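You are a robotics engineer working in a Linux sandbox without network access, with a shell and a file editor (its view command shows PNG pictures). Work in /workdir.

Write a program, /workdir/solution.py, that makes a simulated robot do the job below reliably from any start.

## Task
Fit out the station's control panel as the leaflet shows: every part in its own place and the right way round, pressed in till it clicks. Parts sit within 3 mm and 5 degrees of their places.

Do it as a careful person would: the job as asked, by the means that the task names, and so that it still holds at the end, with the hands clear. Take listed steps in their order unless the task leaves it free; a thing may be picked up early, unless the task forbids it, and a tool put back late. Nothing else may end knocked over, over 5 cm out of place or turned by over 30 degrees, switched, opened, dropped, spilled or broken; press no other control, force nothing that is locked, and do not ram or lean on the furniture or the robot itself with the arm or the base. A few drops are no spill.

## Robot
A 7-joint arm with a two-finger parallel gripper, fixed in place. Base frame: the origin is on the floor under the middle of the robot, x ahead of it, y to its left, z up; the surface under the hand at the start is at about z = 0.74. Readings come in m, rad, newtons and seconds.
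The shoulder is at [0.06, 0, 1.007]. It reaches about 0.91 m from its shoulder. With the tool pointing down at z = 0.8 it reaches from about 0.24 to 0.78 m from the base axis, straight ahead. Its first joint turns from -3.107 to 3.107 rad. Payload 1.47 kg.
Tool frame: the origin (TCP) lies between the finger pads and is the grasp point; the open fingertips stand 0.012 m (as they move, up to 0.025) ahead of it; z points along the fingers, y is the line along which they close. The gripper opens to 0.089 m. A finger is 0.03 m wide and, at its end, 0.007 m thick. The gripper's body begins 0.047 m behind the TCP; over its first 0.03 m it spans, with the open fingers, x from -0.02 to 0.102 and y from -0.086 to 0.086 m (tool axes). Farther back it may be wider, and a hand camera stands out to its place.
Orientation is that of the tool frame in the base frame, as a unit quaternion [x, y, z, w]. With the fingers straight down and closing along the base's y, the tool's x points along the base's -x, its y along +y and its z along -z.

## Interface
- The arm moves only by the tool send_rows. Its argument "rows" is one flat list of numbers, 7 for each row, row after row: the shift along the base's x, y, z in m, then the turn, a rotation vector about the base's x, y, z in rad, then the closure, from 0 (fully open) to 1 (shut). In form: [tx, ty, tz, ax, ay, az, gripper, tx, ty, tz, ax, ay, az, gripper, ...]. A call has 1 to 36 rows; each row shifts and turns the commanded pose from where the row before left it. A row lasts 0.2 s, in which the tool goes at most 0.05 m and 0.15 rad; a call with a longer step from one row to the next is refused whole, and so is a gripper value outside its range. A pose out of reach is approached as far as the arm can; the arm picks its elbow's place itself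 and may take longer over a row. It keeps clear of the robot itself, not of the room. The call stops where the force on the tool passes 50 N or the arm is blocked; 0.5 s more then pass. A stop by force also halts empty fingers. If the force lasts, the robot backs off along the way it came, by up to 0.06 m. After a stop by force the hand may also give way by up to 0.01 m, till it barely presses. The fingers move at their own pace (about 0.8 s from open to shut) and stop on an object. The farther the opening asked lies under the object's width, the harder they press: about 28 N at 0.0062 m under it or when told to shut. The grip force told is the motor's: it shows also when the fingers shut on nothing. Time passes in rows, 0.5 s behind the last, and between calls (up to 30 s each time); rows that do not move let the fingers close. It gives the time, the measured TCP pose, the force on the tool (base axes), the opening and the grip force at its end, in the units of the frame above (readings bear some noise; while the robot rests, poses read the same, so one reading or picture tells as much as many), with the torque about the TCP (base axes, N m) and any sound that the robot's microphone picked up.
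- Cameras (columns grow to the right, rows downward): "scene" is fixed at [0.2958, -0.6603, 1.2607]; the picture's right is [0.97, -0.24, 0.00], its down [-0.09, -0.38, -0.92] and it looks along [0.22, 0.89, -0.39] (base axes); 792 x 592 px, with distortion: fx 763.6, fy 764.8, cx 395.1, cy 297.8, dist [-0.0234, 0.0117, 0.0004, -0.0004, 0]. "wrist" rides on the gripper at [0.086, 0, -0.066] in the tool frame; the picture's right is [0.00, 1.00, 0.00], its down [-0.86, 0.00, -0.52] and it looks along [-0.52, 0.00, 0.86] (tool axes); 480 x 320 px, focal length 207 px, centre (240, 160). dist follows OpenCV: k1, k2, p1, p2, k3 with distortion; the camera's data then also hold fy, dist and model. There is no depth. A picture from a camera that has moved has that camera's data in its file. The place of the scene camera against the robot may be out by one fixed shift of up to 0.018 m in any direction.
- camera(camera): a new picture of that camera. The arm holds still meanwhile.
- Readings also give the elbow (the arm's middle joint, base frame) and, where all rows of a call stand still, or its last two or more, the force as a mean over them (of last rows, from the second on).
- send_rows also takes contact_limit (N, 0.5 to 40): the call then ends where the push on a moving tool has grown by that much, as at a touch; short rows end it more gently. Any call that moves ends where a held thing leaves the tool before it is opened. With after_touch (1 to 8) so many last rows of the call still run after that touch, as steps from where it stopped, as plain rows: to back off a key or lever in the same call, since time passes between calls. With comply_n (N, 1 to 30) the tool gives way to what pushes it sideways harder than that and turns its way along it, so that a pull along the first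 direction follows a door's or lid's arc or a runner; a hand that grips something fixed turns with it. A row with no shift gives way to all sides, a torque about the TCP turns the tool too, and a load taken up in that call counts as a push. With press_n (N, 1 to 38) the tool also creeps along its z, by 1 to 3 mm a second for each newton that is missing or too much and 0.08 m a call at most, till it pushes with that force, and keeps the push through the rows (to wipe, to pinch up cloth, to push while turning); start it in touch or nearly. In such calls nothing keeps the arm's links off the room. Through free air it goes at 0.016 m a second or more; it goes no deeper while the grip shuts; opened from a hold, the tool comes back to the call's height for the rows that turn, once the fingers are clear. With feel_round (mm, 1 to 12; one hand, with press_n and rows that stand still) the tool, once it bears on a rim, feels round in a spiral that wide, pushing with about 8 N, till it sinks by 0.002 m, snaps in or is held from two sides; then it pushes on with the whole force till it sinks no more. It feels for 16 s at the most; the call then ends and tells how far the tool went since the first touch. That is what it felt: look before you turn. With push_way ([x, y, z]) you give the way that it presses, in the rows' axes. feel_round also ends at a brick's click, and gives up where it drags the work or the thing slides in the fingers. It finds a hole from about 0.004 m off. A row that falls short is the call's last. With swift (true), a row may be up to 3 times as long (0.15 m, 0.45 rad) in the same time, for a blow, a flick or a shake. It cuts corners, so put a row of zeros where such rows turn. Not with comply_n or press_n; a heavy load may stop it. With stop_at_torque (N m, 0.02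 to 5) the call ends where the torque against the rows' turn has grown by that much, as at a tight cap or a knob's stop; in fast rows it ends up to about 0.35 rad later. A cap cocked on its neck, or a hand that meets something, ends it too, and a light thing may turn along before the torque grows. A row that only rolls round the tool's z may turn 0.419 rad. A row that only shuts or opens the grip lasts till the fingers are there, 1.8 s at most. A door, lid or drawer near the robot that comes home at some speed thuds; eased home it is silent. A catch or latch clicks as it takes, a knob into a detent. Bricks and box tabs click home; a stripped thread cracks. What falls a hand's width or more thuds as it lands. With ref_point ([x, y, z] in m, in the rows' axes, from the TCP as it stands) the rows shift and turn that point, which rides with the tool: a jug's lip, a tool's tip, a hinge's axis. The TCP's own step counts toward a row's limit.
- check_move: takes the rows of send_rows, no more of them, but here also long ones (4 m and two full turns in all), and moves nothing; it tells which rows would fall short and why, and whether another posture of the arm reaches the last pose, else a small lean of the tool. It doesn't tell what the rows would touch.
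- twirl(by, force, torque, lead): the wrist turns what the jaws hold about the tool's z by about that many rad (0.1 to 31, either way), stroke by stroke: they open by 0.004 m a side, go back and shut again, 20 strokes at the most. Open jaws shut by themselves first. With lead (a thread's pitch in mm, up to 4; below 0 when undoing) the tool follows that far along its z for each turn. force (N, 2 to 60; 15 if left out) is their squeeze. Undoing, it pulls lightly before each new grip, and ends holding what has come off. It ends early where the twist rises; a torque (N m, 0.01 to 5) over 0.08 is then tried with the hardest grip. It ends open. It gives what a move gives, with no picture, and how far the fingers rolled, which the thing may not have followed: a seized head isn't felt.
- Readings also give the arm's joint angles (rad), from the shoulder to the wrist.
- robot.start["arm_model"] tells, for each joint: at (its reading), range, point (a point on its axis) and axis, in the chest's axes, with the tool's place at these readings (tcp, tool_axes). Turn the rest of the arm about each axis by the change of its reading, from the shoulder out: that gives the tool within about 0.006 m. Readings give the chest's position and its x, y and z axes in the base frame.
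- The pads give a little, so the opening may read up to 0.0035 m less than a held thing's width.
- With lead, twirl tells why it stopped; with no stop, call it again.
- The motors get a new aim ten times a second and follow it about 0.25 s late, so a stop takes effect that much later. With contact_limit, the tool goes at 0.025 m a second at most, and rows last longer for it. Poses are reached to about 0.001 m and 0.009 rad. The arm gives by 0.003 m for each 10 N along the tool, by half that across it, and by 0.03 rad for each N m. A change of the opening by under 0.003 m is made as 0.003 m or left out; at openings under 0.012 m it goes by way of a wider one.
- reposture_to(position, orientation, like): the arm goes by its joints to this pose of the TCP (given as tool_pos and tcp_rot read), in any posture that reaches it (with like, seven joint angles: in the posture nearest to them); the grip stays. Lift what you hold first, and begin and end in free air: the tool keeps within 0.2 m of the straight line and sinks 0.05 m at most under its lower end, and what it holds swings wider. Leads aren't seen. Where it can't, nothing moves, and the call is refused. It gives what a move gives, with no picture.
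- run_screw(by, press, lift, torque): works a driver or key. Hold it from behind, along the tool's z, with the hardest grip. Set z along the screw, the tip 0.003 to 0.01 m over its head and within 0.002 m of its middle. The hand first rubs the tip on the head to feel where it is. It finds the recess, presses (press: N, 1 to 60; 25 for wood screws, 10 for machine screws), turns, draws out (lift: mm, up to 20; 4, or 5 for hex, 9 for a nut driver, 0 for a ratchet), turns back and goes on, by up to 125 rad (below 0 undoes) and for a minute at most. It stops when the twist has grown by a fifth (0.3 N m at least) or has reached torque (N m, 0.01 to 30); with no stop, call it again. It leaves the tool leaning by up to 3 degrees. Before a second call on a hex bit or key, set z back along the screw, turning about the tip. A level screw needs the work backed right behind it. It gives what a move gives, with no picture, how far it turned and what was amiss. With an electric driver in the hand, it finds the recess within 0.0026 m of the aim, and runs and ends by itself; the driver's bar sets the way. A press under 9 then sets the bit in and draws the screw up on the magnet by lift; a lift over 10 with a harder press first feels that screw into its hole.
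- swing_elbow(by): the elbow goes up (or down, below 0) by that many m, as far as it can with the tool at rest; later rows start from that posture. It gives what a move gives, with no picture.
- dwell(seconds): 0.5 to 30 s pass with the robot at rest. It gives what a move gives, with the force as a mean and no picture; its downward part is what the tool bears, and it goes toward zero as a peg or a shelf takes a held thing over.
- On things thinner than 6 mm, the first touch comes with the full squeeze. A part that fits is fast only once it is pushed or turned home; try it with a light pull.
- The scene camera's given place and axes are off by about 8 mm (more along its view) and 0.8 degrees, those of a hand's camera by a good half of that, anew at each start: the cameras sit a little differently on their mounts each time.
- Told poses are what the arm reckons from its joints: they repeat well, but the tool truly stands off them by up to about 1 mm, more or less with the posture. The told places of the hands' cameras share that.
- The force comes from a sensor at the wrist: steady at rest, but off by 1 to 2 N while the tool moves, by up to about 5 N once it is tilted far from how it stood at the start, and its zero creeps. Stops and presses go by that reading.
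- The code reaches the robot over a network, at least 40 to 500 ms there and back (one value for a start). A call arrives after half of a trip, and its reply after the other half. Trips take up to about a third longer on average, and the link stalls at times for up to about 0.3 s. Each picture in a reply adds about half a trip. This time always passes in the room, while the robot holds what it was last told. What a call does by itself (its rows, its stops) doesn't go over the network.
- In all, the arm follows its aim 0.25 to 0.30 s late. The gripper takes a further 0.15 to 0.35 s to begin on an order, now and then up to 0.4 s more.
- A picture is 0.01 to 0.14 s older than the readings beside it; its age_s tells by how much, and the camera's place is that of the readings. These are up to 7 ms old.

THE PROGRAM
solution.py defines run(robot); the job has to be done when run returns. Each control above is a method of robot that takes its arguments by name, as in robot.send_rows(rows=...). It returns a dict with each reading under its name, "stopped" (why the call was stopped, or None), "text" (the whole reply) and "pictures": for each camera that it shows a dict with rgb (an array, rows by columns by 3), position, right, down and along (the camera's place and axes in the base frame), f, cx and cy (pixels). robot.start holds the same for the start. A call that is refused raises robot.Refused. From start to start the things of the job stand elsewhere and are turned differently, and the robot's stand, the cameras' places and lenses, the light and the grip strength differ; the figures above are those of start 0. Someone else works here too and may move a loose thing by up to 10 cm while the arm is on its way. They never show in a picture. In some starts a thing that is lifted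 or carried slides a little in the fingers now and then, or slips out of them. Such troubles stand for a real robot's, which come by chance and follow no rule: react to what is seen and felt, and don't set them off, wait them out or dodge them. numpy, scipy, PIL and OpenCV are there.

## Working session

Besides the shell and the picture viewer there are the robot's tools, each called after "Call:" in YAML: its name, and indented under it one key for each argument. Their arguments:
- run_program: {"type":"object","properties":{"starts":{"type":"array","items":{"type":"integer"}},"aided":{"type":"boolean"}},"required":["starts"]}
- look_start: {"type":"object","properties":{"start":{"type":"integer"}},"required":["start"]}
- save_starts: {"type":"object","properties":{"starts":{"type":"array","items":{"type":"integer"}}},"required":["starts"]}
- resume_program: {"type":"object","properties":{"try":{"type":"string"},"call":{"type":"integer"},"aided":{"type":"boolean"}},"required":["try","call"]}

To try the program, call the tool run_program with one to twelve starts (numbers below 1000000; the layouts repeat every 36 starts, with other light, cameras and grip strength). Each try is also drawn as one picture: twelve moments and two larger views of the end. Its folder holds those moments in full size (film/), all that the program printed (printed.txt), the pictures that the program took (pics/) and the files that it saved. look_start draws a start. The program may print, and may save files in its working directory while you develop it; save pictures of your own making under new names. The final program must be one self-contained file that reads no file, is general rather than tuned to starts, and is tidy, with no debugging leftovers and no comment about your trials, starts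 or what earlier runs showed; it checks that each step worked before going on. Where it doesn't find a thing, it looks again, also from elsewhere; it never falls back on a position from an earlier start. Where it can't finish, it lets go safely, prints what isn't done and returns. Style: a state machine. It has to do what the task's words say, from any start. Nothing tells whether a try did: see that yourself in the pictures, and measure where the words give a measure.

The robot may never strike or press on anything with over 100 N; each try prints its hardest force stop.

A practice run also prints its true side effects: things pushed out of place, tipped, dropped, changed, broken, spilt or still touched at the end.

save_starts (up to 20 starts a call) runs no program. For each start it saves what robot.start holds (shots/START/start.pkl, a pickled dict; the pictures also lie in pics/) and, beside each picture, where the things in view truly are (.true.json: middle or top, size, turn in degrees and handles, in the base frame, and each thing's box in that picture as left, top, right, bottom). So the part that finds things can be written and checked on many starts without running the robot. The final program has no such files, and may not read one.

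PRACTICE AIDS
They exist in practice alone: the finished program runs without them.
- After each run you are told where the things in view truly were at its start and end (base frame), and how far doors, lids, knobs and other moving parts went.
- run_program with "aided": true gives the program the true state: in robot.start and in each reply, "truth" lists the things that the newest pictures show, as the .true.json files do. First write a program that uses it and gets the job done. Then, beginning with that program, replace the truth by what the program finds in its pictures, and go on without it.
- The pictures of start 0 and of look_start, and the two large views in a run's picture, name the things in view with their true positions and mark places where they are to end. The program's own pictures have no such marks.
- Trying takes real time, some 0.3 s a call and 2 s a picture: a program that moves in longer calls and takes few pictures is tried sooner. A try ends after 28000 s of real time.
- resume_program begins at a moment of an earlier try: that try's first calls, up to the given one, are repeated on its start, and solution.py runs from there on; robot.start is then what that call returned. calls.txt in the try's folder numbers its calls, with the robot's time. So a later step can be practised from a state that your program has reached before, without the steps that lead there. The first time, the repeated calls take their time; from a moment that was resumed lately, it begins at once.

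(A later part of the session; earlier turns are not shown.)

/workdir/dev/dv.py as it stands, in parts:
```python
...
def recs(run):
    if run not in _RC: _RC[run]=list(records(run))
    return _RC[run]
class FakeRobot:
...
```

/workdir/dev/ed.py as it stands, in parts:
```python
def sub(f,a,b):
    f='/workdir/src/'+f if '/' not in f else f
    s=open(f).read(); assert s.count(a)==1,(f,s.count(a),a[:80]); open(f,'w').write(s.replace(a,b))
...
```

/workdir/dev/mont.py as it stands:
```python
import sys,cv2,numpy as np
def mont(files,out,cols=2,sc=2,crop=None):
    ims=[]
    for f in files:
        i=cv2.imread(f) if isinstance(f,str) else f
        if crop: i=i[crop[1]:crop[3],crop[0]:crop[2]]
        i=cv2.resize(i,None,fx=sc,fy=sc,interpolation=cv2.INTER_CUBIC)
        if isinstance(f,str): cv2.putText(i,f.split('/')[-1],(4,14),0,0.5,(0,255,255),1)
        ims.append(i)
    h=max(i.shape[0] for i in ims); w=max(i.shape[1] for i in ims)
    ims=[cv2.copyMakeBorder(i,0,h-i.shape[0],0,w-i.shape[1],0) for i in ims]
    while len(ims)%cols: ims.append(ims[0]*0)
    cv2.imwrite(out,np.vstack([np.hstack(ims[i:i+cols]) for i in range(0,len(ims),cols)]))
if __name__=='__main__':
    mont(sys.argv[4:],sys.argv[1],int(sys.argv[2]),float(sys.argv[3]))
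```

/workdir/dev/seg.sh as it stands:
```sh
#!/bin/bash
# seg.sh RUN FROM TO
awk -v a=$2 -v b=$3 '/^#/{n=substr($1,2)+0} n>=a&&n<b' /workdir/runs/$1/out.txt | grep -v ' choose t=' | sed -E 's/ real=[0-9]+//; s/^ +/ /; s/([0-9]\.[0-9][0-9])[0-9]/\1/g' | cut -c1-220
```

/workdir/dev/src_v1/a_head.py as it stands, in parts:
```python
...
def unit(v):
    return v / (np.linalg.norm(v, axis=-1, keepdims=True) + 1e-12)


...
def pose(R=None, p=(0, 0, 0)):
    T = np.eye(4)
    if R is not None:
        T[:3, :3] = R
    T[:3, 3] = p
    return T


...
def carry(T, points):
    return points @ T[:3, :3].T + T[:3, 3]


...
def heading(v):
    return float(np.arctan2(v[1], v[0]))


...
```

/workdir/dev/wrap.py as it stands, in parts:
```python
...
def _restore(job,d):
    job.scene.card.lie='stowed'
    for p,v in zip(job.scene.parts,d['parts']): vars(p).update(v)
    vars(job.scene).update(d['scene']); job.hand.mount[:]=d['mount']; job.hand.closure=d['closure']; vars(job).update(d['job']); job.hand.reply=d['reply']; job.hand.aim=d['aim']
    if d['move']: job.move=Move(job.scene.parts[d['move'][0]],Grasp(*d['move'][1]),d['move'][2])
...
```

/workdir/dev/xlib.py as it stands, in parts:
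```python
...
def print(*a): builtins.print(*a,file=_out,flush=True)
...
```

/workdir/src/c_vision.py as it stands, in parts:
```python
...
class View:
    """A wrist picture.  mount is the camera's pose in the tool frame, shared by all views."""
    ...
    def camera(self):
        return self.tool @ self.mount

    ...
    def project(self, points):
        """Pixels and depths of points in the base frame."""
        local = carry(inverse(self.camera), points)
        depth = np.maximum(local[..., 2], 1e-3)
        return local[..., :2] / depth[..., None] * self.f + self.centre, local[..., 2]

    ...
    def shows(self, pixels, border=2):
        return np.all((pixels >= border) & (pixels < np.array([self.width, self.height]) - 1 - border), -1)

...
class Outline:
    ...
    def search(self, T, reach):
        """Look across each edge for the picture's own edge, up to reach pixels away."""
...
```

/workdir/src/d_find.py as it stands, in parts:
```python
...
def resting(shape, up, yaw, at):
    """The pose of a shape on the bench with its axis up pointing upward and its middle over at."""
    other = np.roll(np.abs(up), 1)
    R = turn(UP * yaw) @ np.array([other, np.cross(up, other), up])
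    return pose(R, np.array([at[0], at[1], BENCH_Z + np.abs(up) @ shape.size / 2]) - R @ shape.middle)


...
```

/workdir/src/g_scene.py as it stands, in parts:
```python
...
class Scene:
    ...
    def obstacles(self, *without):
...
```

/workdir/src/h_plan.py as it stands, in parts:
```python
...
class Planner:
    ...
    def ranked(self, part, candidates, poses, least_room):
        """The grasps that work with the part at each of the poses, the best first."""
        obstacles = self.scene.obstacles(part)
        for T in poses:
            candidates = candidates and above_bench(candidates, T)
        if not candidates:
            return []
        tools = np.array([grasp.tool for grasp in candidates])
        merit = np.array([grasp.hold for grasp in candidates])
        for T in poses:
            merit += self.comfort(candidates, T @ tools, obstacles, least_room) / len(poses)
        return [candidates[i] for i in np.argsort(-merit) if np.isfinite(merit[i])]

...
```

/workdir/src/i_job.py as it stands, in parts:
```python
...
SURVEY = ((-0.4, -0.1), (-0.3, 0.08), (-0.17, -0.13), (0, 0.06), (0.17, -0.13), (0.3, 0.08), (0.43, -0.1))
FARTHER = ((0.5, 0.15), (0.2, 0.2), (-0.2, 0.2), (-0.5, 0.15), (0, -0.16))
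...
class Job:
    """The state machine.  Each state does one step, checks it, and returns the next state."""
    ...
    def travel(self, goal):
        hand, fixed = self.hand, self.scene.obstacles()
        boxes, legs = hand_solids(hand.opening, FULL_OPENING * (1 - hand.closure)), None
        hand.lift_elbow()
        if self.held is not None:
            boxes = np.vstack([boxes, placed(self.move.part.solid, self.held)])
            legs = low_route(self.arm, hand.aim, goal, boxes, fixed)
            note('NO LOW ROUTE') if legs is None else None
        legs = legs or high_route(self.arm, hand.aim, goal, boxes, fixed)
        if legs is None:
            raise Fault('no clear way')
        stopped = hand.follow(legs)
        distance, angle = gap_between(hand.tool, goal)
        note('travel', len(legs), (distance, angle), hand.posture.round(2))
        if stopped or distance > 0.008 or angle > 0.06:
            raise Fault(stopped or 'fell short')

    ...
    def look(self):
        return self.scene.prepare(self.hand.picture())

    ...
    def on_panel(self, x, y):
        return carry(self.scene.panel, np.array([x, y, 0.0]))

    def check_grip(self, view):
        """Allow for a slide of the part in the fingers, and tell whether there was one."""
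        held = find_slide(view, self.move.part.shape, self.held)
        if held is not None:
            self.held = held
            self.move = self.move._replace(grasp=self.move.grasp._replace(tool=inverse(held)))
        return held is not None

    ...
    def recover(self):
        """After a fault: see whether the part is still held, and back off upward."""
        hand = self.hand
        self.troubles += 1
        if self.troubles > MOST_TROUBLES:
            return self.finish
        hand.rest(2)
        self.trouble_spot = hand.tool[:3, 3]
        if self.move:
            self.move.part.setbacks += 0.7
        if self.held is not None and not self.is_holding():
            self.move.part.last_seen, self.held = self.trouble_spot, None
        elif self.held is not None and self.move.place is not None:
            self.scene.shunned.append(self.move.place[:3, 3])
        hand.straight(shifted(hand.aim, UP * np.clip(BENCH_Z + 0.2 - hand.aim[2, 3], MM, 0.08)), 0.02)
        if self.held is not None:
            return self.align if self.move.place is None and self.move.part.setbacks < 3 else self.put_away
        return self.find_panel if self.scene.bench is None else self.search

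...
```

View /workdir/v/a.png

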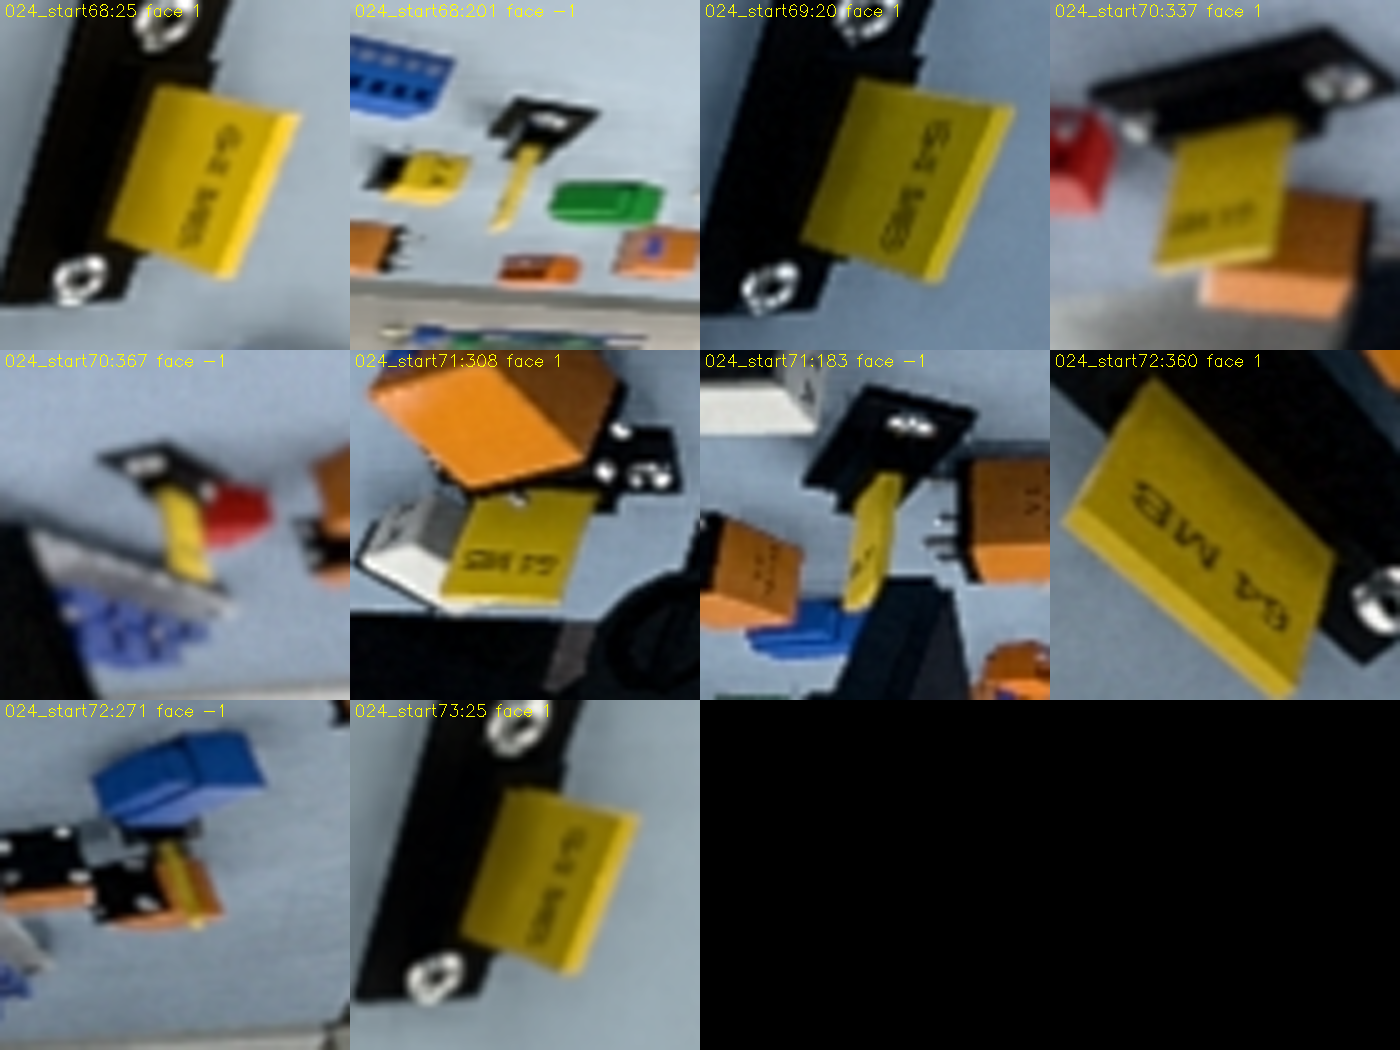

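```bash
cd /workdir && grep -l "read_card" runs/*/out.txt; cat dev/wrap.py | head -80; ls runs/024_start78/film; tail -5 runs/024_start78/printed.txt
```

```text
runs/021_start40/out.txt
runs/021_start43/out.txt
runs/021_start47/out.txt
runs/021_start49/out.txt
runs/021_start54/out.txt
runs/021_start56/out.txt
runs/024_start78/out.txt


# ================= development harness
import pickle as _pk, time as _tm, traceback as _tb, base64 as _b64
_out=open('out.txt','w'); _log=open('log.pkl','wb'); _N=[_FIRST]; _T0=_tm.time(); _CLK=[0]
def _f(x):
    if isinstance(x,(float,np.floating)): return f'{x:.4g}' if abs(x)<0.1 else f'{x:.2f}'
    if isinstance(x,(tuple,list,np.ndarray)): return '['+' '.join(_f(y) if not isinstance(y,(float,np.floating)) else f'{round(float(y),3):g}' for y in x)+']'
    return str(x)
def note(*a): print('   ',*map(_f,a),file=_out,flush=True)
def _snap(job):
    s=job.scene; P=s.parts
    return dict(parts=[{k:v for k,v in vars(p).items() if k not in('shape','host','solid','seat','depth','name','colour')} for p in P],
        scene={k:getattr(s,k) for k in('panel','leaflet','holder','bench','gain','shunned')},mount=job.hand.mount.copy(),closure=job.hand.closure,aim=job.hand.aim,
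        job={k:v for k,v in vars(job).items() if k not in('hand','arm','scene','planner','views','move')},
        move=job.move and (P.index(job.move.part),tuple(job.move.grasp),job.move.place),reply={k:v for k,v in job.hand.reply.items() if k not in('pictures','truth')})
def _restore(job,d):
    job.scene.card.lie='stowed'
    for p,v in zip(job.scene.parts,d['parts']): vars(p).update(v)
    vars(job.scene).update(d['scene']); job.hand.mount[:]=d['mount']; job.hand.closure=d['closure']; vars(job).update(d['job']); job.hand.reply=d['reply']; job.hand.aim=d['aim']
    if d['move']: job.move=Move(job.scene.parts[d['move'][0]],Grasp(*d['move'][1]),d['move'][2])
def mark(job,state):
    _NOW[:]=job,state.__name__
    print(f'#{_N[0]} {state.__name__} t={_CLK[0]:.0f} real={_tm.time()-_T0:.0f}',file=_out,flush=True)
    _pk.dump(('state',_N[0],state.__name__,_snap(job)),_log); _log.flush()
    if _STOP and state.__name__=='choose' and sum(p.fitted for p in job.scene.parts)>=_STOP: raise SystemExit
_NOW=[None,None]; _follow=Hand.follow
def _follow_or_drop(self,legs,**o):
    job,state=_NOW; k=job.move and job.scene.parts.index(job.move.part)
    if job.held is not None and state=='align' and k in _DROPS and not o and len(legs)>1 and len(legs[-2][0])>3:
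        chain=legs[-2][0]; rng=np.random.default_rng([k,_SEED,int(1e4*abs(job.scene.panel[0,3]))])
        at=np.array([carry(inverse(job.scene.panel)@T@job.held,job.move.part.shape.middle) for T in chain])
        over=np.flatnonzero((np.abs(at[:,0])<0.165)&(np.abs(at[:,1])<0.115)) if _DROPS[k]=='p' else np.arange(1,3)
        n=max(1,rng.choice(over))
        if _DROPS.pop(k)=='p' and rng.random()>_CHANCE: return _follow(self,legs,**o)
        _follow(self,legs[:-2]+[(chain[:n],0.035)])
        self.set_opening(job.move.grasp.width+0.01); self.send([np.r_[0,0,0,rng.normal(0,0.04,3).clip(-.08,.08)]]*3)
        note('TEST DROP',job.move.part.name,at[n-1]); raise Fault('test drop')
    return _follow(self,legs,**o)
Hand.follow=_follow_or_drop
class _Rob:
    def __init__(s,r): s.r=r; s.start=r.start; s.Refused=r.Refused; s.job=None
    def __getattr__(s,name):
        def f(**k):
            _N[0]+=1; r=getattr(s.r,name)(**k); _CLK[0]=r.get('clock',_CLK[0])
            if name=='camera':
                _pk.dump(('pic',_N[0],r['pictures'],_snap(s.job),r.get('truth')),_log); _log.flush()
            else: _pk.dump(('call',_N[0],name,k,{a:b for a,b in r.items() if a not in('pictures','truth')}),_log)
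            if r.get('heard') and r['heard']!='snap': note('SOUND',r['heard'])
            return r
        return f
def run(robot):
    rob=_Rob(robot); snap=_RESUME and _pk.loads(_b64.b64decode(_RESUME))
    if snap: rob.start=snap['start']
    _pk.dump(('start',0,{k:v for k,v in rob.start.items() if k!='pictures'}),_log)
    job=rob.job=Job(rob); state='find_panel'
    if snap: _restore(job,snap); state=snap['state']
    try: job.run(getattr(job,state))
    except SystemExit: pass
    except Exception: print(_tb.format_exc(),file=_out,flush=True); raise
    finally: _log.flush()
00_0s.png
01_34s.png
02_118s.png
03_177s.png
04_247s.png
05_355s.png
06_561s.png
07_774s.png
08_960s.png
09_1128s.png
10_1391s.png
11_1585s.png
The panel is fitted out.
```

```bash
cd /workdir && cat > dev/t52.py <<'E'
from dv import *
from dv import _restore
ims=[]
for run in sys.argv[1:]:
    R=recs(run); job=Job(FakeRobot(R[0][2]))
    n0=[r[1] for r in R if r[0]=='state' and r[2]=='read_card'][0]
    last=[r for r in R if r[0]=='state'][-1]; _restore(job,last[3]); pyaw=np.degrees(heading(job.scene.panel[:3,0]))
    k=0
    for r in R:
        if r[0]!='pic' or r[1]<=n0: continue
        _restore(job,r[3]); c=job.scene.card
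        if c.fitted or c.pose is None or job.move is None or job.move.part is not c: continue
        v=View(r[2]['wrist'],job.hand.tool,0.0888,job.hand.mount); m=carry(c.pose,c.shape.middle); px,d=v.project(m)
        e=unit(v.camera[:3,3]-m)
        if d<0.03 or not v.shows(px,25) or abs(e@c.pose[:3,1])<0.5: continue
        tr=[t for t in (r[4] or []) if 'card' in str(t.get('name'))]
        print(run,r[1],round(pyaw),tr)
        im=cv2.getRectSubPix(np.ascontiguousarray(v.raw[...,::-1]).astype(np.uint8),(70,70),tuple(map(float,px)))
        im=cv2.resize(im,None,fx=5,fy=5,interpolation=cv2.INTER_CUBIC); cv2.putText(im,f'{run}:{r[1]} face {np.sign(e@c.pose[:3,1])}',(4,16),0,0.55,(0,255,255),1); ims.append(im); k+=1
        if k==2: break
    tr=[t for r in R if r[0]=='pic' for t in (r[4] or []) if 'card' in str(t.get('name'))]
    print('  last',tr[-1:])
mont(ims,'v/a.png',4,1)
E
rm -f v/a.png; python dev/t52.py 021_start40 021_start43 021_start47 021_start49 021_start54 021_start56 | cut -c1-260
```

```text
021_start40 512 -45 [{'name': 'memory card', 'centre': [0.4, 0.277, 0.741], 'size': [0.024, 0.003, 0.032], 'yaw': -43.0, 'tilt': 90, 'foot_top_z': [0.74, 0.743]}]
021_start40 519 -45 [{'name': 'memory card', 'centre': [0.4, 0.277, 0.741], 'size': [0.024, 0.003, 0.032], 'yaw': -43.0, 'tilt': 90, 'foot_top_z': [0.74, 0.743]}]
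  last [{'name': 'memory card', 'centre': [0.433, 0.489, 0.837], 'size': [0.024, 0.003, 0.032], 'yaw': 135.0, 'tilt': 0, 'foot_top_z': [0.821, 0.853]}]
021_start43 493 -45 [{'name': 'memory card', 'centre': [0.436, 0.24, 0.741], 'size': [0.024, 0.003, 0.032], 'yaw': -49.0, 'tilt': 90, 'foot_top_z': [0.74, 0.743]}]
021_start43 500 -45 [{'name': 'memory card', 'centre': [0.436, 0.24, 0.741], 'size': [0.024, 0.003, 0.032], 'yaw': -49.0, 'tilt': 90, 'foot_top_z': [0.74, 0.743]}]
  last [{'name': 'memory card', 'centre': [0.469, 0.454, 0.837], 'size': [0.024, 0.003, 0.032], 'yaw': 135.0, 'tilt': 0, 'foot_top_z': [0.821, 0.853]}]
021_start47 547 -45 [{'name': 'memory card', 'centre': [0.463, 0.119, 0.749], 'size': [0.024, 0.003, 0.032], 'yaw': -45.0, 'tilt': 61, 'foot_top_z': [0.74, 0.758]}]
  last [{'name': 'memory card', 'centre': [0.463, 0.119, 0.749], 'size': [0.024, 0.003, 0.032], 'yaw': -45.0, 'tilt': 61, 'foot_top_z': [0.74, 0.758]}]
021_start49 490 -45 [{'name': 'memory card', 'centre': [0.405, 0.179, 0.752], 'size': [0.024, 0.003, 0.032], 'yaw': -88.0, 'tilt': 90, 'foot_top_z': [0.74, 0.764]}]
021_start49 492 -45 [{'name': 'memory card', 'centre': [0.405, 0.179, 0.752], 'size': [0.024, 0.003, 0.032], 'yaw': -88.0, 'tilt': 90, 'foot_top_z': [0.74, 0.764]}]
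  last [{'name': 'memory card', 'centre': [0.469, 0.383, 0.837], 'size': [0.024, 0.003, 0.032], 'yaw': 135.0, 'tilt': 0, 'foot_top_z': [0.821, 0.853]}]
021_start54 480 -90 [{'name': 'memory card', 'centre': [0.364, -0.038, 0.756], 'size': [0.024, 0.003, 0.032], 'yaw': -88.0, 'tilt': 0, 'foot_top_z': [0.74, 0.772]}]
  last [{'name': 'memory card', 'centre': [0.552, 0.089, 0.837], 'size': [0.024, 0.003, 0.032], 'yaw': -90.0, 'tilt': 0, 'foot_top_z': [0.821, 0.853]}]
021_start56 575 -45 [{'name': 'memory card', 'centre': [0.441, 0.164, 0.741], 'size': [0.024, 0.003, 0.032], 'yaw': -39.0, 'tilt': 90, 'foot_top_z': [0.74, 0.743]}]
021_start56 577 -45 [{'name': 'memory card', 'centre': [0.441, 0.164, 0.741], 'size': [0.024, 0.003, 0.032], 'yaw': -39.0, 'tilt': 90, 'foot_top_z': [0.74, 0.743]}]
  last [{'name': 'memory card', 'centre': [0.469, 0.383, 0.837], 'size': [0.024, 0.003, 0.032], 'yaw': 135.0, 'tilt': 0, 'foot_top_z': [0.821, 0.853]}]
```

View /workdir/v/a.png

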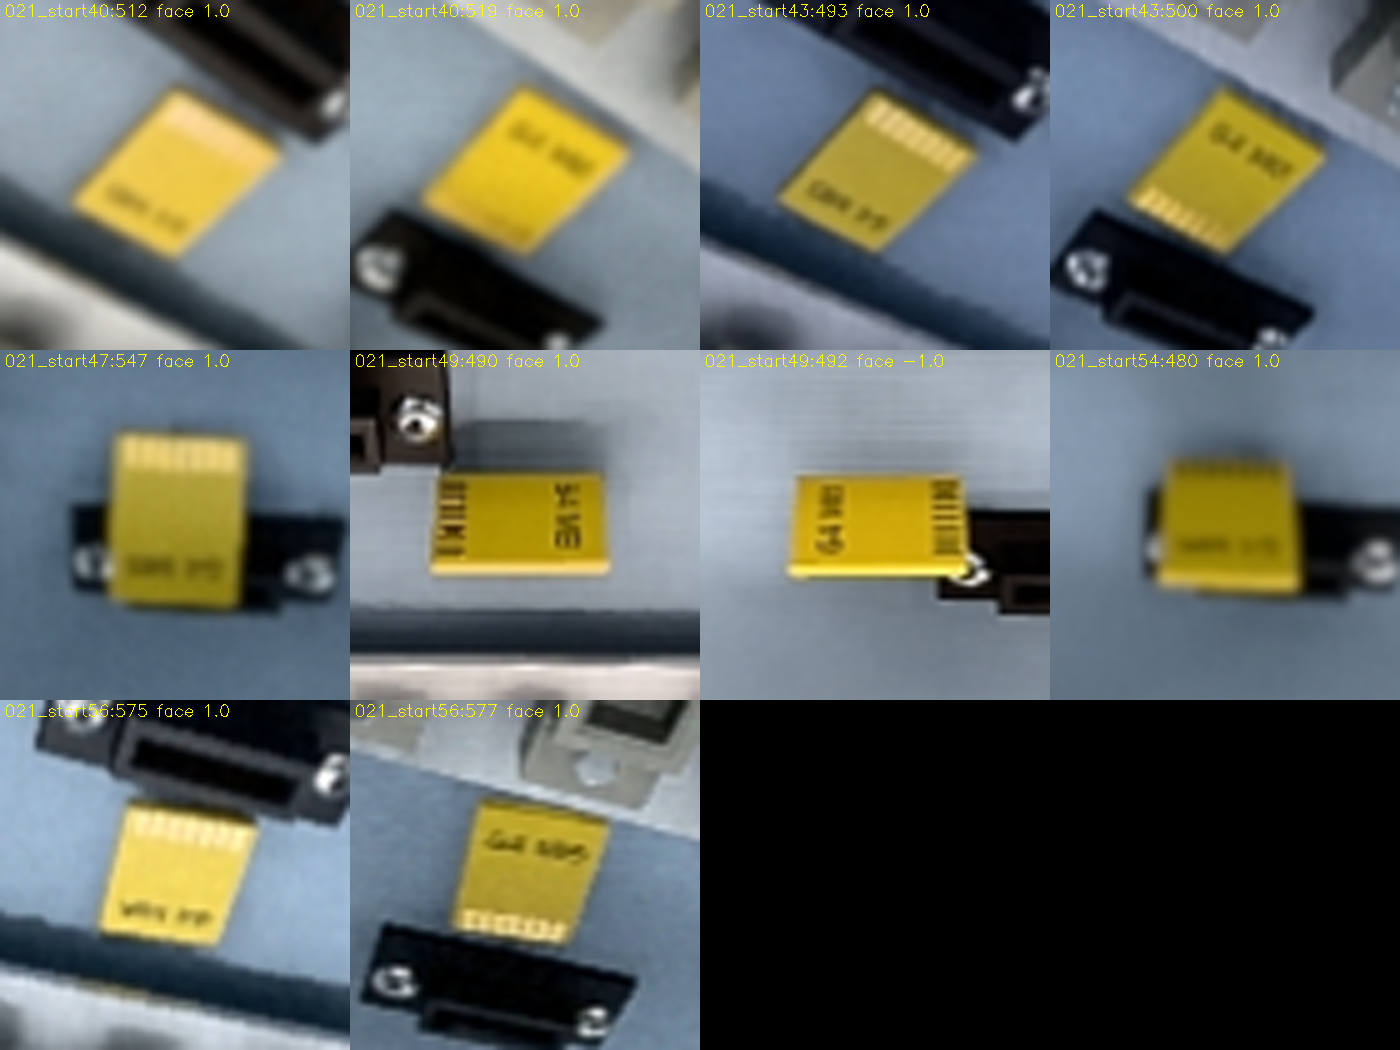

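```bash
cd /workdir && sh dev/seg.sh 024_start70 30 90 | cut -c1-220 | head -90
```

```text
#30 find_parts t=49
 flat? processor module [0.24 0.57 0.76] [1 0 0] 2.25 0.50
 flat? processor module [0.24 0.57 0.76] [1 0 0] 2.25 0.50
 flat? processor module [0.16 0.71 0.76] [1 0 0] 1.43 0.46
 flat? processor module [0.16 0.71 0.76] [1 0 0] 1.43 0.46
 flat? power module [0.16 0.71 0.76] [1 0 0] 2.67 0.73
 flat? input module [0.30 0.71 0.75] [1 0 0] 2.55 0.80
 flat? output module [0.40 0.69 0.75] [1 0 0] 2.53 0.61
 flat? output module [0.40 0.69 0.75] [1 0 0] 2.53 0.61
 flat? analogue module [0.10 0.57 0.75] [1 0 0] 2.45 0.77
 flat? end module [0.26 0.46 0.75] [1 0 0] 2.36 0.76
 flat? relay 1 [0.36 0.23 0.75] [1 0 0] 2.49 0.70
 flat? relay 1 [0.36 0.23 0.75] [1 0 0] 2.49 0.70
 flat? relay 1 [0.33 0.33 0.75] [1 0 0] 2.34 0.70
 flat? relay 1 [0.33 0.33 0.75] [1 0 0] 2.34 0.70
 flat? relay 1 [0.72 0.09 0.75] [1 0 0] 2.56 0.78
 flat? relay 2 [0.33 0.33 0.75] [1 0 0] 2.34 0.70
 flat? relay 2 [0.33 0.33 0.75] [1 0 0] 2.34 0.70
 flat? relay 2 [0.72 0.09 0.75] [1 0 0] 2.56 0.78
 flat? relay 3 [0.72 0.09 0.75] [1 0 0] 2.56 0.78
 flat? relay 4 [0.74 -0.03 0.75] [1 0 0] 2.55 0.75
 flat? terminal block of the power module [0.48 0.22 0.74] [1 0 0] 2.78 0.77
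 flat? terminal block of the input module [0.59 0.08 0.74] [1 0 0] 2.71 0.66
 flat? terminal block of the input module [0.59 0.05 0.74] [1 0 0] 2.54 0.71
 flat? terminal block of the output module [0.37 0.31 0.74] [1 0 0] 2.58 0.66
 flat? terminal block of the output module [0.37 0.31 0.74] [1 0 0] 2.58 0.66
 flat? terminal block of the analogue module [0.65 0.27 0.74] [1 0 0] 2.68 0.72
 flat? terminal block of the analogue module [0.65 0.27 0.74] [1 0 0] 2.69 0.72
 holder [0.42 0.28 0.74] 0.63 [2.45 0.00] [2.29 0.00]
 flat? purple fuse carrier [0.71 0.32 0.74] [1 0 0] 2.08 0.73
 flat? yellow fuse carrier [0.64 0.37 0.74] [1 0 0] 2.41 0.74
 ways [0.74 0.59 0.59 0.74]
 flat? white fuse carrier [0.82 0.28 0.74] [1 0 0] 2.30 0.74
#30 inspect t=49
 move power module flat [1 0 0] [0 0 1] 2.60
 travel 1 [0.00 0.00] [1.87 0.71 -0.34 1.66 -0.92 0.55 1.77]
 refit power module flat [0 0.01] [1 0 0] 2.82 0.80
#32 take t=84
 down [0.04 -0.22 0.30] 0.00063
 width 0.05 0.0506 27.00
#35 set_down t=91
 travel 2 [0.00 0.00] [1.64 1.04 0.08 1.03 -0.89 1.32 -1.11]
 grip 0.66 [0.37 -0.18 -0.41] 2.05 [0.8 0.35 0.21] 
 placed [0.41 -0.38 0.09] True [1.5 -0.2 0.8]
#41 inspect t=104
 move power module flat [0 0 1] plug 3.60
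 travel 3 [0 0.00] [1.2 0.97 0.42 1 -0.36 1.24 -1.57]
 ways [0.42 0.42 0.42 0.66]
 ways [0.16 0.2 0.12 0.24]
 ways [0.2 0.3 0.19 0.31]
 ways [0.21 0.34 0.34 0.19]
 refit power module flat [0.00 0.01] [0 0 1] 2.76 0.66
#43 take t=107
 down [-0.11 -0.42 0.12] 0.00444
 width 0.05 0.0506 27.60
#46 align t=115
 travel 3 [0.01 0.01] [1.16 0.83 -0.3 1.21 0.25 1.13 1.63]
 FAULT Fault('fell short')
#47 recover t=123
#49 align t=126
 travel 3 [0.01 0.01] [1.15 0.83 -0.28 1.21 0.24 1.12 1.63]
 FAULT Fault('fell short')
#50 recover t=129
#52 align t=132
 travel 3 [0.01 0.01] [1.16 0.83 -0.31 1.21 0.27 1.13 1.62]
 FAULT Fault('fell short')
#53 recover t=134
#55 align t=137
 travel 3 [0.01 0.01] [1.16 0.83 -0.3 1.2 0.25 1.13 1.63]
 FAULT Fault('fell short')
#56 recover t=140
#58 put_away t=143
#58 set_down t=143
 travel 3 [0.00 0.00] [1.16 0.82 0.05 1.3 -0.04 1.03 0.17]
 grip? [0.14 0.16 0.11 0.27 0.27 0.33 0.32 0.25 0.33]
 placed [-0.65 0.61 22.36] True [-0.1 0.5 0.6]
 FAULT Fault('the part did not reach the bench')
#61 recover t=150
#63 put_away t=153
#63 set_down t=153
 travel 3 [0 0.00] [1.25 0.98 0.31 1.04 -0.28 1.15 -0.82]
 grip 49.95 [22.24 -0.07 -20.38] -49.59 [0.07 0.07 0.12 0.52 0.52 0.69 0.49 0.31 0.3] SLID
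 placed [-0.95 0.73 -1.99] False [1.2 -0.7 -1.3]
#69 inspect t=171
 move power module flat [0 0 1] plug 3.60
 travel 3 [0.00 0.00] [1.48 0.93 -0.12 1.01 0.1 1.2 -0.98]
 refit power module flat [0.00 0.03] [0 0 1] 2.52 0.72
#72 inspect t=176
 move power module flat [0 0 1] plug 3.60
 travel 1 [0 0.00] [1.49 0.95 -0.12 0.98 0.11 1.22 -0.94]
```

```bash
cd /workdir && sh dev/seg.sh 024_start70 225 250 | cut -c1-220 | head -40; echo ------; sh dev/seg.sh 024_start79 630 660 | cut -c1-220 | head -40; echo -----; sh dev/seg.sh 024_start74 39 60 | cut -c1-220 | head -40
```

```text
#226 inspect t=520
 move analogue module flat [0 0 1] plug 3.30
 travel 3 [0.00 0.00] [1.68 0.99 -0.52 1.01 0.46 1.25 1.48]
 ways [0.54 0.48 0.48 0.69]
 ways [0.11 0.19 0.1 0.13]
 ways [0.14 0.22 0.13 0.2]
 ways [0.25 0.25 0.26 0.28]
 refit analogue module flat [0.00 0.01] [0 0 1] 2.35 0.69
#230 take t=530
 down [0.13 0.06 -0.10] 0.00484
 width 0.05 0.0506 26.70
#233 align t=538
 travel 2 [0.00 0.00] [1.09 0.78 -0.54 1.23 0.4 1.23 1.33]
 grip? [0.21 0.29 0.28 0.37 0.32 0.33 0.36 0.37 0.36]
 seat [0.07 -0.14 -0.11] 0.78 off [1.96 0.74 76.97] [0.19 0.12 -0.06]
 FAULT Fault('the part met something over its seat')
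#238 recover t=547
#240 search t=550
 travel 1 [0 0.00] [0.91 0.09 -0.16 2.16 0.03 0.39 -0.02]
 travel 1 [0 0.00] [0.77 0.76 0.07 0.93 -0.05 1.44 -1.23]
 travel 1 [0.00 0.00] [0.88 0.79 -0.37 0.92 0.26 1.47 1.14]
 missing yellow fuse carrier -2.84
 perched? analogue module [0.66 0.33 0.76] [0.66 0.33 0.75] [-0.99 0.01 -0.03] 2.23 0.74 -0.0108
 flat? yellow fuse carrier [0.61 0.35 0.74] [1 0 0] 2.24 0.79
 travel 1 [0 0.00] [0.99 0.35 -0.16 1.82 0.09 0.62 -0.06]
 flat? analogue module [0.69 0.34 0.75] [-1 -0 -0] 2.28 0.76
 perched? analogue module [0.66 0.33 0.77] [0.66 0.33 0.75] [0.62 -0.77 -0.05] 2.32 0.59 -0.0188
 travel 1 [0.00 0.00] [0.8 -0.2 -0.27 2.5 -0.11 0.49 0.09]
 flat? analogue module [0.69 0.34 0.75] [-1 -0 -0] 2.28 0.76
 perched? analogue module [0.66 0.33 0.76] [0.66 0.33 0.75] [-1 0.00 -0.00] 2.28 0.76 -0.0154
 perched? analogue module [0.63 0.26 0.75] [0.65 0.29 0.72] [-0.44 -0.73 0.50] 0.50 0.25 -0.0456
 travel 1 [0 0.00] [1.01 -0.36 -0.14 2.64 -0.11 0.51 0.08]
 flat? analogue module [0.69 0.34 0.75] [-1 -0 -0] 2.28 0.76
 travel 1 [0 0.00] [0.75 0.74 -0.22 1.32 0.24 0.6 -0.13]
 missing purple fuse carrier -1.48
 flat? analogue module [0.69 0.35 0.75] [-1 -0 -0] 2.31 0.76
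 flat? purple fuse carrier [0.72 0.3 0.74] [1 0 0] 1.94 0.78
------
#634 take t=1354
 down [-0.24 0.23 -0.34] 0.00161
 width 0.029 0.03 27.40
#637 align t=1361
 travel 2 [0 0.00] [0.69 0.35 -0.17 2.01 0.08 0.78 1.26]
 grip 0.40 [0.16 0.08 0.22] -0.89 [0.73 0.73 0.2] 
 seat [-0.13 -0.06 -0.13] 0.81 off [0.01 0.46 18.84] [0.40 -0.02 -0.06]
 FAULT Fault('the part met something over its seat')
#640 recover t=1365
#642 align t=1369
 travel 3 [0.00 0.00] [0.68 0.35 -0.16 2 0.08 0.79 1.26]
 grip 2.87 [0.09 0.04 -2.87] -0.36 [0.63 0.95 0.93] SLID
 seat [-0.08 -0.11 -0.08] 0.82 off [-0.12 -0.51 17.02] [-0.09 0.37 -0.02]
 grip 0.34 [0.13 0.04 0.09] -1.59 [0.95 0.34 0.32] 
 seat [-0.14 -0.03 -0.15] 0.80 off [-0.68 0.17 10.79] [0.07 -0.04 -0.03]
#646 plug t=1373
 touch [-0.01 -0.26 7.69] False
 press 10 [-0.07 0.00 5.09] [0.22 -0.11 -0.03] [-3.2 -3.4 9.4] False
 press 18 [-0 0.03 -0.20] [0.44 -0.02 -0.03] [-1.8 -2.6 10.8] True
 eased [-0 -0.11 -0.20] [0.44 -0.02 -0.14] [2.4 0 2.1]
#651 release t=1381
 verify 2.06
#654 finish t=1384
-----
#39 find_parts t=62
 flat? processor module [0.19 0.68 0.76] [1 0 0] 2.47 0.85
 flat? power module [0.29 0.74 0.76] [1 0 0] 1.99 0.88
 flat? input module [0.10 0.44 0.75] [1 0 0] 2.50 0.85
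 flat? output module [0.25 0.52 0.75] [1 0 0] 2.75 0.89
 flat? analogue module [0.27 0.63 0.75] [1 0 0] 2.58 0.86
 flat? end module [0.27 0.33 0.75] [1 0 0] 2.40 0.80
 flat? relay 1 [0.75 0.14 0.75] [1 0 0] 2.44 0.77
 flat? relay 2 [0.51 0.26 0.75] [1 0 0] 2.45 0.89
 flat? relay 3 [0.65 0.14 0.75] [1 0 0] 2.52 0.86
 flat? relay 4 [0.61 0.36 0.75] [1 0 0] 2.58 0.80
 flat? terminal block of the power module [0.64 0.28 0.74] [1 0 0] 2.68 0.88
 flat? terminal block of the input module [0.7 0.37 0.74] [1 0 0] 2.56 0.86
 flat? terminal block of the output module [0.55 0.16 0.74] [1 0 0] 2.77 0.82
 flat? terminal block of the analogue module [0.50 0.15 0.74] [1 0 0] 2.78 0.90
 holder [0.38 0.24 0.74] 0.65 [2.58 0.00] [2.16 0.00]
 flat? purple fuse carrier [0.78 0.37 0.74] [1 0 0] 2.47 0.91
 flat? yellow fuse carrier [0.53 0.09 0.74] [1 0 0] 2.48 0.89
 flat? white fuse carrier [0.75 0.32 0.74] [1 0 0] 2.08 0.83
#39 inspect t=62
 move power module flat [1 0 0] [1 0 0] 2.60
 travel 1 [0.00 0.00] [1.33 1.14 -0 0.79 -0.14 0.88 0.39]
 refit power module flat [0.00 0.01] [1 0 0] 2.21 0.92
#41 take t=87
 down [-0.58 -0.36 0.53] 0.00846
 width 0.06 0.06 27.30
#44 set_down t=94
 travel 2 [0.00 0.00] [1.12 0.84 0.52 1.54 -0.19 0.62 -0.77]
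 grip 1.12 [0.23 -0.37 -0.30] 0.25 [0.89 0.89 0.89] 
 placed [0.06 0.54 7.25] True [0.8 0.5 -0.9]
 FAULT Fault('the part did not reach the bench')
#47 recover t=101
#49 put_away t=104
#49 set_down t=104
 travel 3 [0.00 0.00] [1.04 0.58 0.38 1.91 0.09 0.42 -0.84]
 grip 2.61 [1.44 -0.66 -5.31] -0.23 [0.8 0.9 0.9] SLID
 placed [0.16 0.11 1.95] True [1 0.4 -1.3]
#56 inspect t=116
 move power module flat [1 0 0] [0 0 1] 2.60
 travel 3 [0.00 0.00] [1.4 0.49 0.22 1.89 -1.05 0.74 -1.29]
```

```bash
cd /workdir && cat > dev/t53.py <<'E'
from dv import *
run,a,b=sys.argv[1],int(sys.argv[2]),int(sys.argv[3])
for r in recs(run):
    if r[0]=='call' and a<=r[1]<=b:
        k=r[3]; n=len(k.get('rows',[]))//7; rep=r[4]
        print(r[1],r[2],n,{x:y for x,y in k.items() if x!='rows'},rep['tool_pos'],rep['wrist_force'],rep['wrist_torque'],rep['gripper_width'],rep['stopped'],'|',rep['text'][:int(sys.argv[4])] if len(sys.argv)>4 else '')
    if r[0]=='state' and a<=r[1]<=b: print('--',r[2])
E
python dev/t53.py 024_start70 43 63 200
```

```text
-- take
44 send_rows 15 {'contact_limit': 6} [0.1648, 0.6807, 0.7866] [0.2, 0.2, 0.1] [-0.03, 0.03, 0.0] 0.0639 None | clock: 111.9
tool_pos: [0.1648, 0.6807, 0.7866]
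tcp_rot: [0.006, 1.0, 0.0, -0.001]
wrist_force: [0.2, 0.2, 0.1]
mean force: [-0.03, 0.17, 0.22]
wrist_torque: [-0.03, 0.03, 0.0]
gripper_width: 0.0639
g
45 send_rows 1 {} [0.1648, 0.6809, 0.7868] [0.0, 0.2, 2.7] [-0.09, 0.02, 0.01] 0.05 None | clock: 114.0
tool_pos: [0.1648, 0.6809, 0.7868]
tcp_rot: [0.006, 1.0, -0.001, -0.001]
wrist_force: [0.0, 0.2, 2.7]
mean force: [0.0, 0.24, 1.05]
wrist_torque: [-0.09, 0.02, 0.01]
gripper_width: 0.05
g
46 send_rows 3 {} [0.1649, 0.681, 0.8108] [-0.2, -0.2, -0.6] [0.03, -0.03, 0.0] 0.05 None | clock: 115.2
tool_pos: [0.1649, 0.681, 0.8108]
tcp_rot: [0.006, 1.0, -0.001, -0.001]
wrist_force: [-0.2, -0.2, -0.6]
mean force: [-0.18, -0.08, -0.11]
wrist_torque: [0.03, -0.03, 0.0]
gripper_width: 0
-- align
47 send_rows 34 {} [0.4359, 0.5526, 0.8454] [-2.5, -3.0, 11.5] [0.18, 0.22, 0.09] 0.05 None | clock: 123.0
tool_pos: [0.4359, 0.5526, 0.8454]
tcp_rot: [0.924, -0.383, -0.004, -0.006]
wrist_force: [-2.5, -3.0, 11.5]
mean force: [-2.66, -3.09, 11.5]
wrist_torque: [0.18, 0.22, 0.09]
gripper_width
-- recover
48 send_rows 2 {} [0.4359, 0.5526, 0.8454] [-2.3, -3.1, 11.2] [0.22, 0.23, 0.09] 0.05 None | clock: 124.0
tool_pos: [0.4359, 0.5526, 0.8454]
tcp_rot: [0.924, -0.383, -0.004, -0.006]
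wrist_force: [-2.3, -3.1, 11.2]
mean force: [-2.52, -2.94, 11.47]
wrist_torque: [0.22, 0.23, 0.09]
gripper_widt
49 send_rows 8 {} [0.4345, 0.5515, 0.9149] [-0.4, -0.2, -0.5] [0.03, -0.07, -0.01] 0.05 None | clock: 126.2
tool_pos: [0.4345, 0.5515, 0.9149]
tcp_rot: [0.924, -0.383, 0.0, 0.001]
wrist_force: [-0.4, -0.2, -0.5]
mean force: [-0.17, -0.1, -0.4]
wrist_torque: [0.03, -0.07, -0.01]
gripper_width: 0
-- align
50 send_rows 8 {} [0.436, 0.5526, 0.8451] [-2.0, -3.3, 12.5] [0.19, 0.21, 0.08] 0.05 None | clock: 128.6
tool_pos: [0.436, 0.5526, 0.8451]
tcp_rot: [0.925, -0.381, -0.004, -0.006]
wrist_force: [-2.0, -3.3, 12.5]
mean force: [-2.1, -3.16, 12.09]
wrist_torque: [0.19, 0.21, 0.08]
gripper_width:
-- recover
51 send_rows 2 {} [0.436, 0.5526, 0.8451] [-2.0, -3.0, 12.6] [0.16, 0.19, 0.08] 0.05 None | clock: 129.6
tool_pos: [0.436, 0.5526, 0.8451]
tcp_rot: [0.925, -0.381, -0.004, -0.006]
wrist_force: [-2.0, -3.0, 12.6]
mean force: [-2.0, -3.04, 12.48]
wrist_torque: [0.16, 0.19, 0.08]
gripper_width:
52 send_rows 8 {} [0.4346, 0.5514, 0.9149] [-0.4, 0.1, -0.6] [-0.02, -0.07, 0.0] 0.05 None | clock: 131.8
tool_pos: [0.4346, 0.5514, 0.9149]
tcp_rot: [0.924, -0.383, 0.0, 0.001]
wrist_force: [-0.4, 0.1, -0.6]
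mean force: [-0.32, -0.14, -0.38]
wrist_torque: [-0.02, -0.07, 0.0]
gripper_width: 0
-- align
53 send_rows 8 {} [0.4363, 0.5528, 0.845] [-0.9, -2.3, 12.1] [0.04, 0.38, 0.04] 0.05 None | clock: 134.1
tool_pos: [0.4363, 0.5528, 0.845]
tcp_rot: [0.925, -0.381, -0.005, -0.006]
wrist_force: [-0.9, -2.3, 12.1]
mean force: [-1.02, -1.98, 11.59]
wrist_torque: [0.04, 0.38, 0.04]
gripper_width
-- recover
54 send_rows 2 {} [0.4363, 0.5528, 0.845] [-1.1, -2.1, 11.7] [0.01, 0.32, 0.05] 0.05 None | clock: 135.1
tool_pos: [0.4363, 0.5528, 0.845]
tcp_rot: [0.925, -0.381, -0.005, -0.006]
wrist_force: [-1.1, -2.1, 11.7]
mean force: [-0.98, -2.07, 11.89]
wrist_torque: [0.01, 0.32, 0.05]
gripper_width
55 send_rows 8 {} [0.4349, 0.5509, 0.9147] [-0.1, 0.0, -0.6] [-0.01, -0.02, 0.0] 0.05 None | clock: 137.4
tool_pos: [0.4349, 0.5509, 0.9147]
tcp_rot: [0.924, -0.382, -0.001, -0.001]
wrist_force: [-0.1, 0.0, -0.6]
mean force: [-0.17, -0.02, -0.49]
wrist_torque: [-0.01, -0.02, 0.0]
gripper_widt
-- align
56 send_rows 8 {} [0.4353, 0.5526, 0.8452] [-1.9, -3.9, 12.7] [-0.07, 0.36, 0.09] 0.05 None | clock: 139.7
tool_pos: [0.4353, 0.5526, 0.8452]
tcp_rot: [0.925, -0.38, -0.001, -0.004]
wrist_force: [-1.9, -3.9, 12.7]
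mean force: [-1.75, -3.5, 12.48]
wrist_torque: [-0.07, 0.36, 0.09]
gripper_width
-- recover
57 send_rows 2 {} [0.4353, 0.5526, 0.8452] [-1.8, -3.5, 13.0] [-0.12, 0.37, 0.09] 0.05 None | clock: 140.7
tool_pos: [0.4353, 0.5526, 0.8452]
tcp_rot: [0.925, -0.38, -0.001, -0.004]
wrist_force: [-1.8, -3.5, 13.0]
mean force: [-1.78, -3.64, 12.75]
wrist_torque: [-0.12, 0.37, 0.09]
gripper_widt
58 send_rows 8 {} [0.4347, 0.5514, 0.9149] [-0.2, 0.0, -0.5] [-0.01, -0.03, 0.0] 0.05 None | clock: 142.9
tool_pos: [0.4347, 0.5514, 0.9149]
tcp_rot: [0.924, -0.382, 0.003, -0.001]
wrist_force: [-0.2, 0.0, -0.5]
mean force: [-0.28, -0.02, -0.29]
wrist_torque: [-0.01, -0.03, 0.0]
gripper_width
-- put_away
-- set_down
59 send_rows 19 {} [0.3071, 0.6106, 0.812] [-0.2, -0.1, -0.5] [0.03, -0.03, 0.0] 0.05 None | clock: 147.9
tool_pos: [0.3071, 0.6106, 0.812]
tcp_rot: [0.867, 0.499, 0.0, 0.001]
wrist_force: [-0.2, -0.1, -0.5]
mean force: [-0.35, -0.1, -0.39]
wrist_torque: [0.03, -0.03, 0.0]
gripper_width: 0.05
61 send_rows 8 {'contact_limit': 6} [0.3072, 0.6106, 0.8098] [-0.1, 0.5, 0.6] [0.01, -0.01, -0.01] 0.05 stopped in row 4: the force on the tool changed by as much as was asked; the commanded pose now lies on the row's line, as far along as the tool got | clock: 149.9
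tool_pos: [0.3072, 0.6106, 0.8098]
tcp_rot: [0.867, 0.499, 0.0, 0.001]
wrist_force: [-0.1, 0.5, 0.6]
wrist_torque: [0.01, -0.01, -0.01]
gripper_width: 0.05
grasp_force: 27.7
joint angles:
-- recover
62 send_rows 2 {} [0.3072, 0.6103, 0.8098] [-0.6, 0.3, 0.8] [0.01, -0.06, -0.01] 0.05 None | clock: 151.0
tool_pos: [0.3072, 0.6103, 0.8098]
tcp_rot: [0.867, 0.498, 0.0, 0.001]
wrist_force: [-0.6, 0.3, 0.8]
mean force: [-0.36, 0.32, 0.67]
wrist_torque: [0.01, -0.06, -0.01]
gripper_width: 0.05
63 send_rows 8 {} [0.308, 0.6096, 0.8894] [-0.7, 0.3, -0.3] [-0.03, -0.1, -0.01] 0.05 None | clock: 153.2
tool_pos: [0.308, 0.6096, 0.8894]
tcp_rot: [0.867, 0.498, 0.0, 0.001]
wrist_force: [-0.7, 0.3, -0.3]
mean force: [-0.49, 0.06, -0.37]
wrist_torque: [-0.03, -0.1, -0.01]
gripper_width: 0.0
-- put_away
-- set_down
```

```bash
cd /workdir && python - <<'E'
import glob,re
for f in sorted(glob.glob('runs/02[1-4]*/out.txt')):
    L=open(f).read().split('\n'); part=state=''
    for i,l in enumerate(L):
        if l.startswith('#'): state=l.split(' t=')[0]
        if l.strip().startswith('move'): part=l.strip()[5:32]
        if 'grip?' in l:
            nxt=[x.strip()[:60] for x in L[i+1:i+7] if re.search('FAULT|placed|touch|grip',x)][:2]
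            print(f[5:16],state,part,l.strip()[6:60],nxt)
E
grep -h "grip " runs/02[1-4]*/out.txt | wc -l
```

```text
021_start40 #139 set_down input module perched [-0 -1 [0.48 0.56 0.24 0.27 0.24 0.16 0.31 0.31 0.3] ['placed [0.262 -0.215 4.731] True [0.2 0.4 0.1]']
021_start54 #35 set_down power module flat [1 0 0] [ [0.4 0.25 0.23 0.39 0.39 0.29 0.39 0.29 0.32] ['placed [0.718 0.573 -0.155] True [0.6 0.2 -0.4]']
021_start54 #127 align processor module flat [0 0  [0.45 0.43 0.41 0.11 0.19 0.1 0.1 0.12 0.15] ['touch [-0.952 -0.183 5.336] False']
021_start54 #296 set_down end module flat [-0 -0 -1]  [0.48 0.5 0.32 0.29 0.32 0.15 0.19 0.2 0.37] ['placed [0.001 0.093 -0.878] True [1.1 -1.3 -0.2]']
022_start57 #703 align yellow fuse carrier flat [0 [0.4 0.45 0.44 0.36 0.37 0.36 0.4 0.32 0.4] ['touch [-0.27 -0.982 -1.093] False']
022_start57 #716 align yellow fuse carrier flat [0 [0.46 0.42 0.55 0.41 0.42 0.38 0.56 0.36 0.4] ['touch [-1.763 0.544 -0.687] False']
022_start60 #252 set_down end module flat [1 0 0] [0  [0.28 0.22 0.1 0.36 0.26 0.33 0.34 0.25 0.38] ['placed [0.085 0.368 2.342] True [0.4 -0.1 0.9]']
024_start70 #58 set_down power module flat [0 0 1] p [0.14 0.16 0.11 0.27 0.27 0.33 0.32 0.25 0.33] ['placed [-0.654 0.618 22.361] True [-0.1 0.5 0.6]', "FAULT Fault('the part did not reach the bench')"]
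024_start70 #106 align processor module flat [0 0  [0.48 0.41 0.38 0.07 0.13 0.11 0.05 0.11 0.16] ['touch [-0.346 -0.068 5.695] False']
024_start70 #233 align analogue module flat [0 0 1 [0.21 0.29 0.28 0.37 0.32 0.33 0.36 0.37 0.36] ["FAULT Fault('the part met something over its seat')"]
024_start74 #483 set_down relay 3 flat [1 0 0] [0 0 1 [0.38 0.38 0.22 0.41 0.41 0.4 0.18 0.37 0.4] ['placed [-0.211 0.047 0.631] True [-1.1 -0.3 5.2]']
024_start76 #67 set_down processor module flat [1 0  [0.33 0.21 0.42 0.43 0.27 0.32 0.25 0.3 0.34] ['placed [0.753 0.169 0.912] True [0 0.3 1]']
1938
```

```bash
cd /workdir && cp -r src dev/src_v2 && python dev/build.py final && awk 'length>120{print FILENAME":"FNR": "length": "$0}' solution.py; python -m pyflakes solution.py 2>&1 | head; python -m pycodestyle --max-line-length=120 solution.py 2>&1 | head; wc solution.py; cat dev/ed.py
```

```text
solution.py:299: 125:         density = (bells[0].T * weights / weights.sum()) @ (bells[1][:, :, None] * bells[2][:, None]).reshape(len(looks), -1)
solution.py:1499: 121:         poses = np.array([resting(part.shape, up, yaw, at) for at in spots for yaw in np.radians(np.arange(0, 360, 15))])
solution.py:1888: 121:         for target in sorted((self.on_panel(x, y) for x, y in SURVEY + FARTHER), key=lambda p: np.linalg.norm(p - spot)):
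python3.13: No module named pyflakes
python3.13: No module named pycodestyle
 1947 11784 95811 solution.py
def sub(f,a,b):
    f='/workdir/src/'+f if '/' not in f else f
    s=open(f).read(); assert s.count(a)==1,(f,s.count(a),a[:80]); open(f,'w').write(s.replace(a,b))
def between(f,a,z,b):
    """replace from a up to (not including) z; z=None: to the end"""
    f='/workdir/src/'+f; s=open(f).read(); assert s.count(a)==1,(f,s.count(a),a); i=s.index(a); j=len(s) if z is None else s.index(z,i+1); open(f,'w').write(s[:i]+b+s[j:])
```

```bash
cd /workdir && python - <<'E'
import sys; sys.path.insert(0,'dev')
from ed import *
sub('c_vision.py',"""        density = (bells[0].T * weights / weights.sum()) @ (bells[1][:, :, None] * bells[2][:, None]).reshape(len(looks), -1)
""","""        tints = (bells[1][:, :, None] * bells[2][:, None]).reshape(len(looks), -1)
        density = (bells[0].T * weights / weights.sum()) @ tints
""")
sub('h_plan.py',"""        obstacles = self.scene.obstacles(part)
        poses = np.array([resting(part.shape, up, yaw, at) for at in spots for yaw in np.radians(np.arange(0, 360, 15))])
""","""        obstacles, yaws = self.scene.obstacles(part), np.radians(np.arange(0, 360, 15))
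        poses = np.array([resting(part.shape, up, yaw, at) for at in spots for yaw in yaws])
""")
sub('i_job.py',"""        for target in sorted((self.on_panel(x, y) for x, y in SURVEY + FARTHER), key=lambda p: np.linalg.norm(p - spot)):
""","""        targets = [self.on_panel(x, y) for x, y in SURVEY + FARTHER]
        for target in sorted(targets, key=lambda target: np.linalg.norm(target - spot)):
""")
sub('i_job.py','''"""After a fault: see whether the part is still held, and back off upward."""''','''"""After a fault: back off upward, and see whether and how the part is still held."""''')
sub('i_job.py',"""        if self.held is not None:
            return self.align if self.move.place is None and self.move.part.setbacks < 3 else self.put_away
        return self.find_panel if self.scene.bench is None else self.search
""","""        if self.held is None:
            return self.find_panel if self.scene.bench is None else self.search
        self.check_grip(self.look())
        return self.align if self.move.place is None and self.is_upright() and self.move.part.setbacks < 3 else self.put_away
""")
E
grep -n "np.cos(0.1)" src/*.py
```

```text
src/i_job.py:259:            if abs(self.held[2, 2]) < np.cos(0.1) or not self.planner.works(part, self.move.grasp, scene.seat_of(part)):
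```

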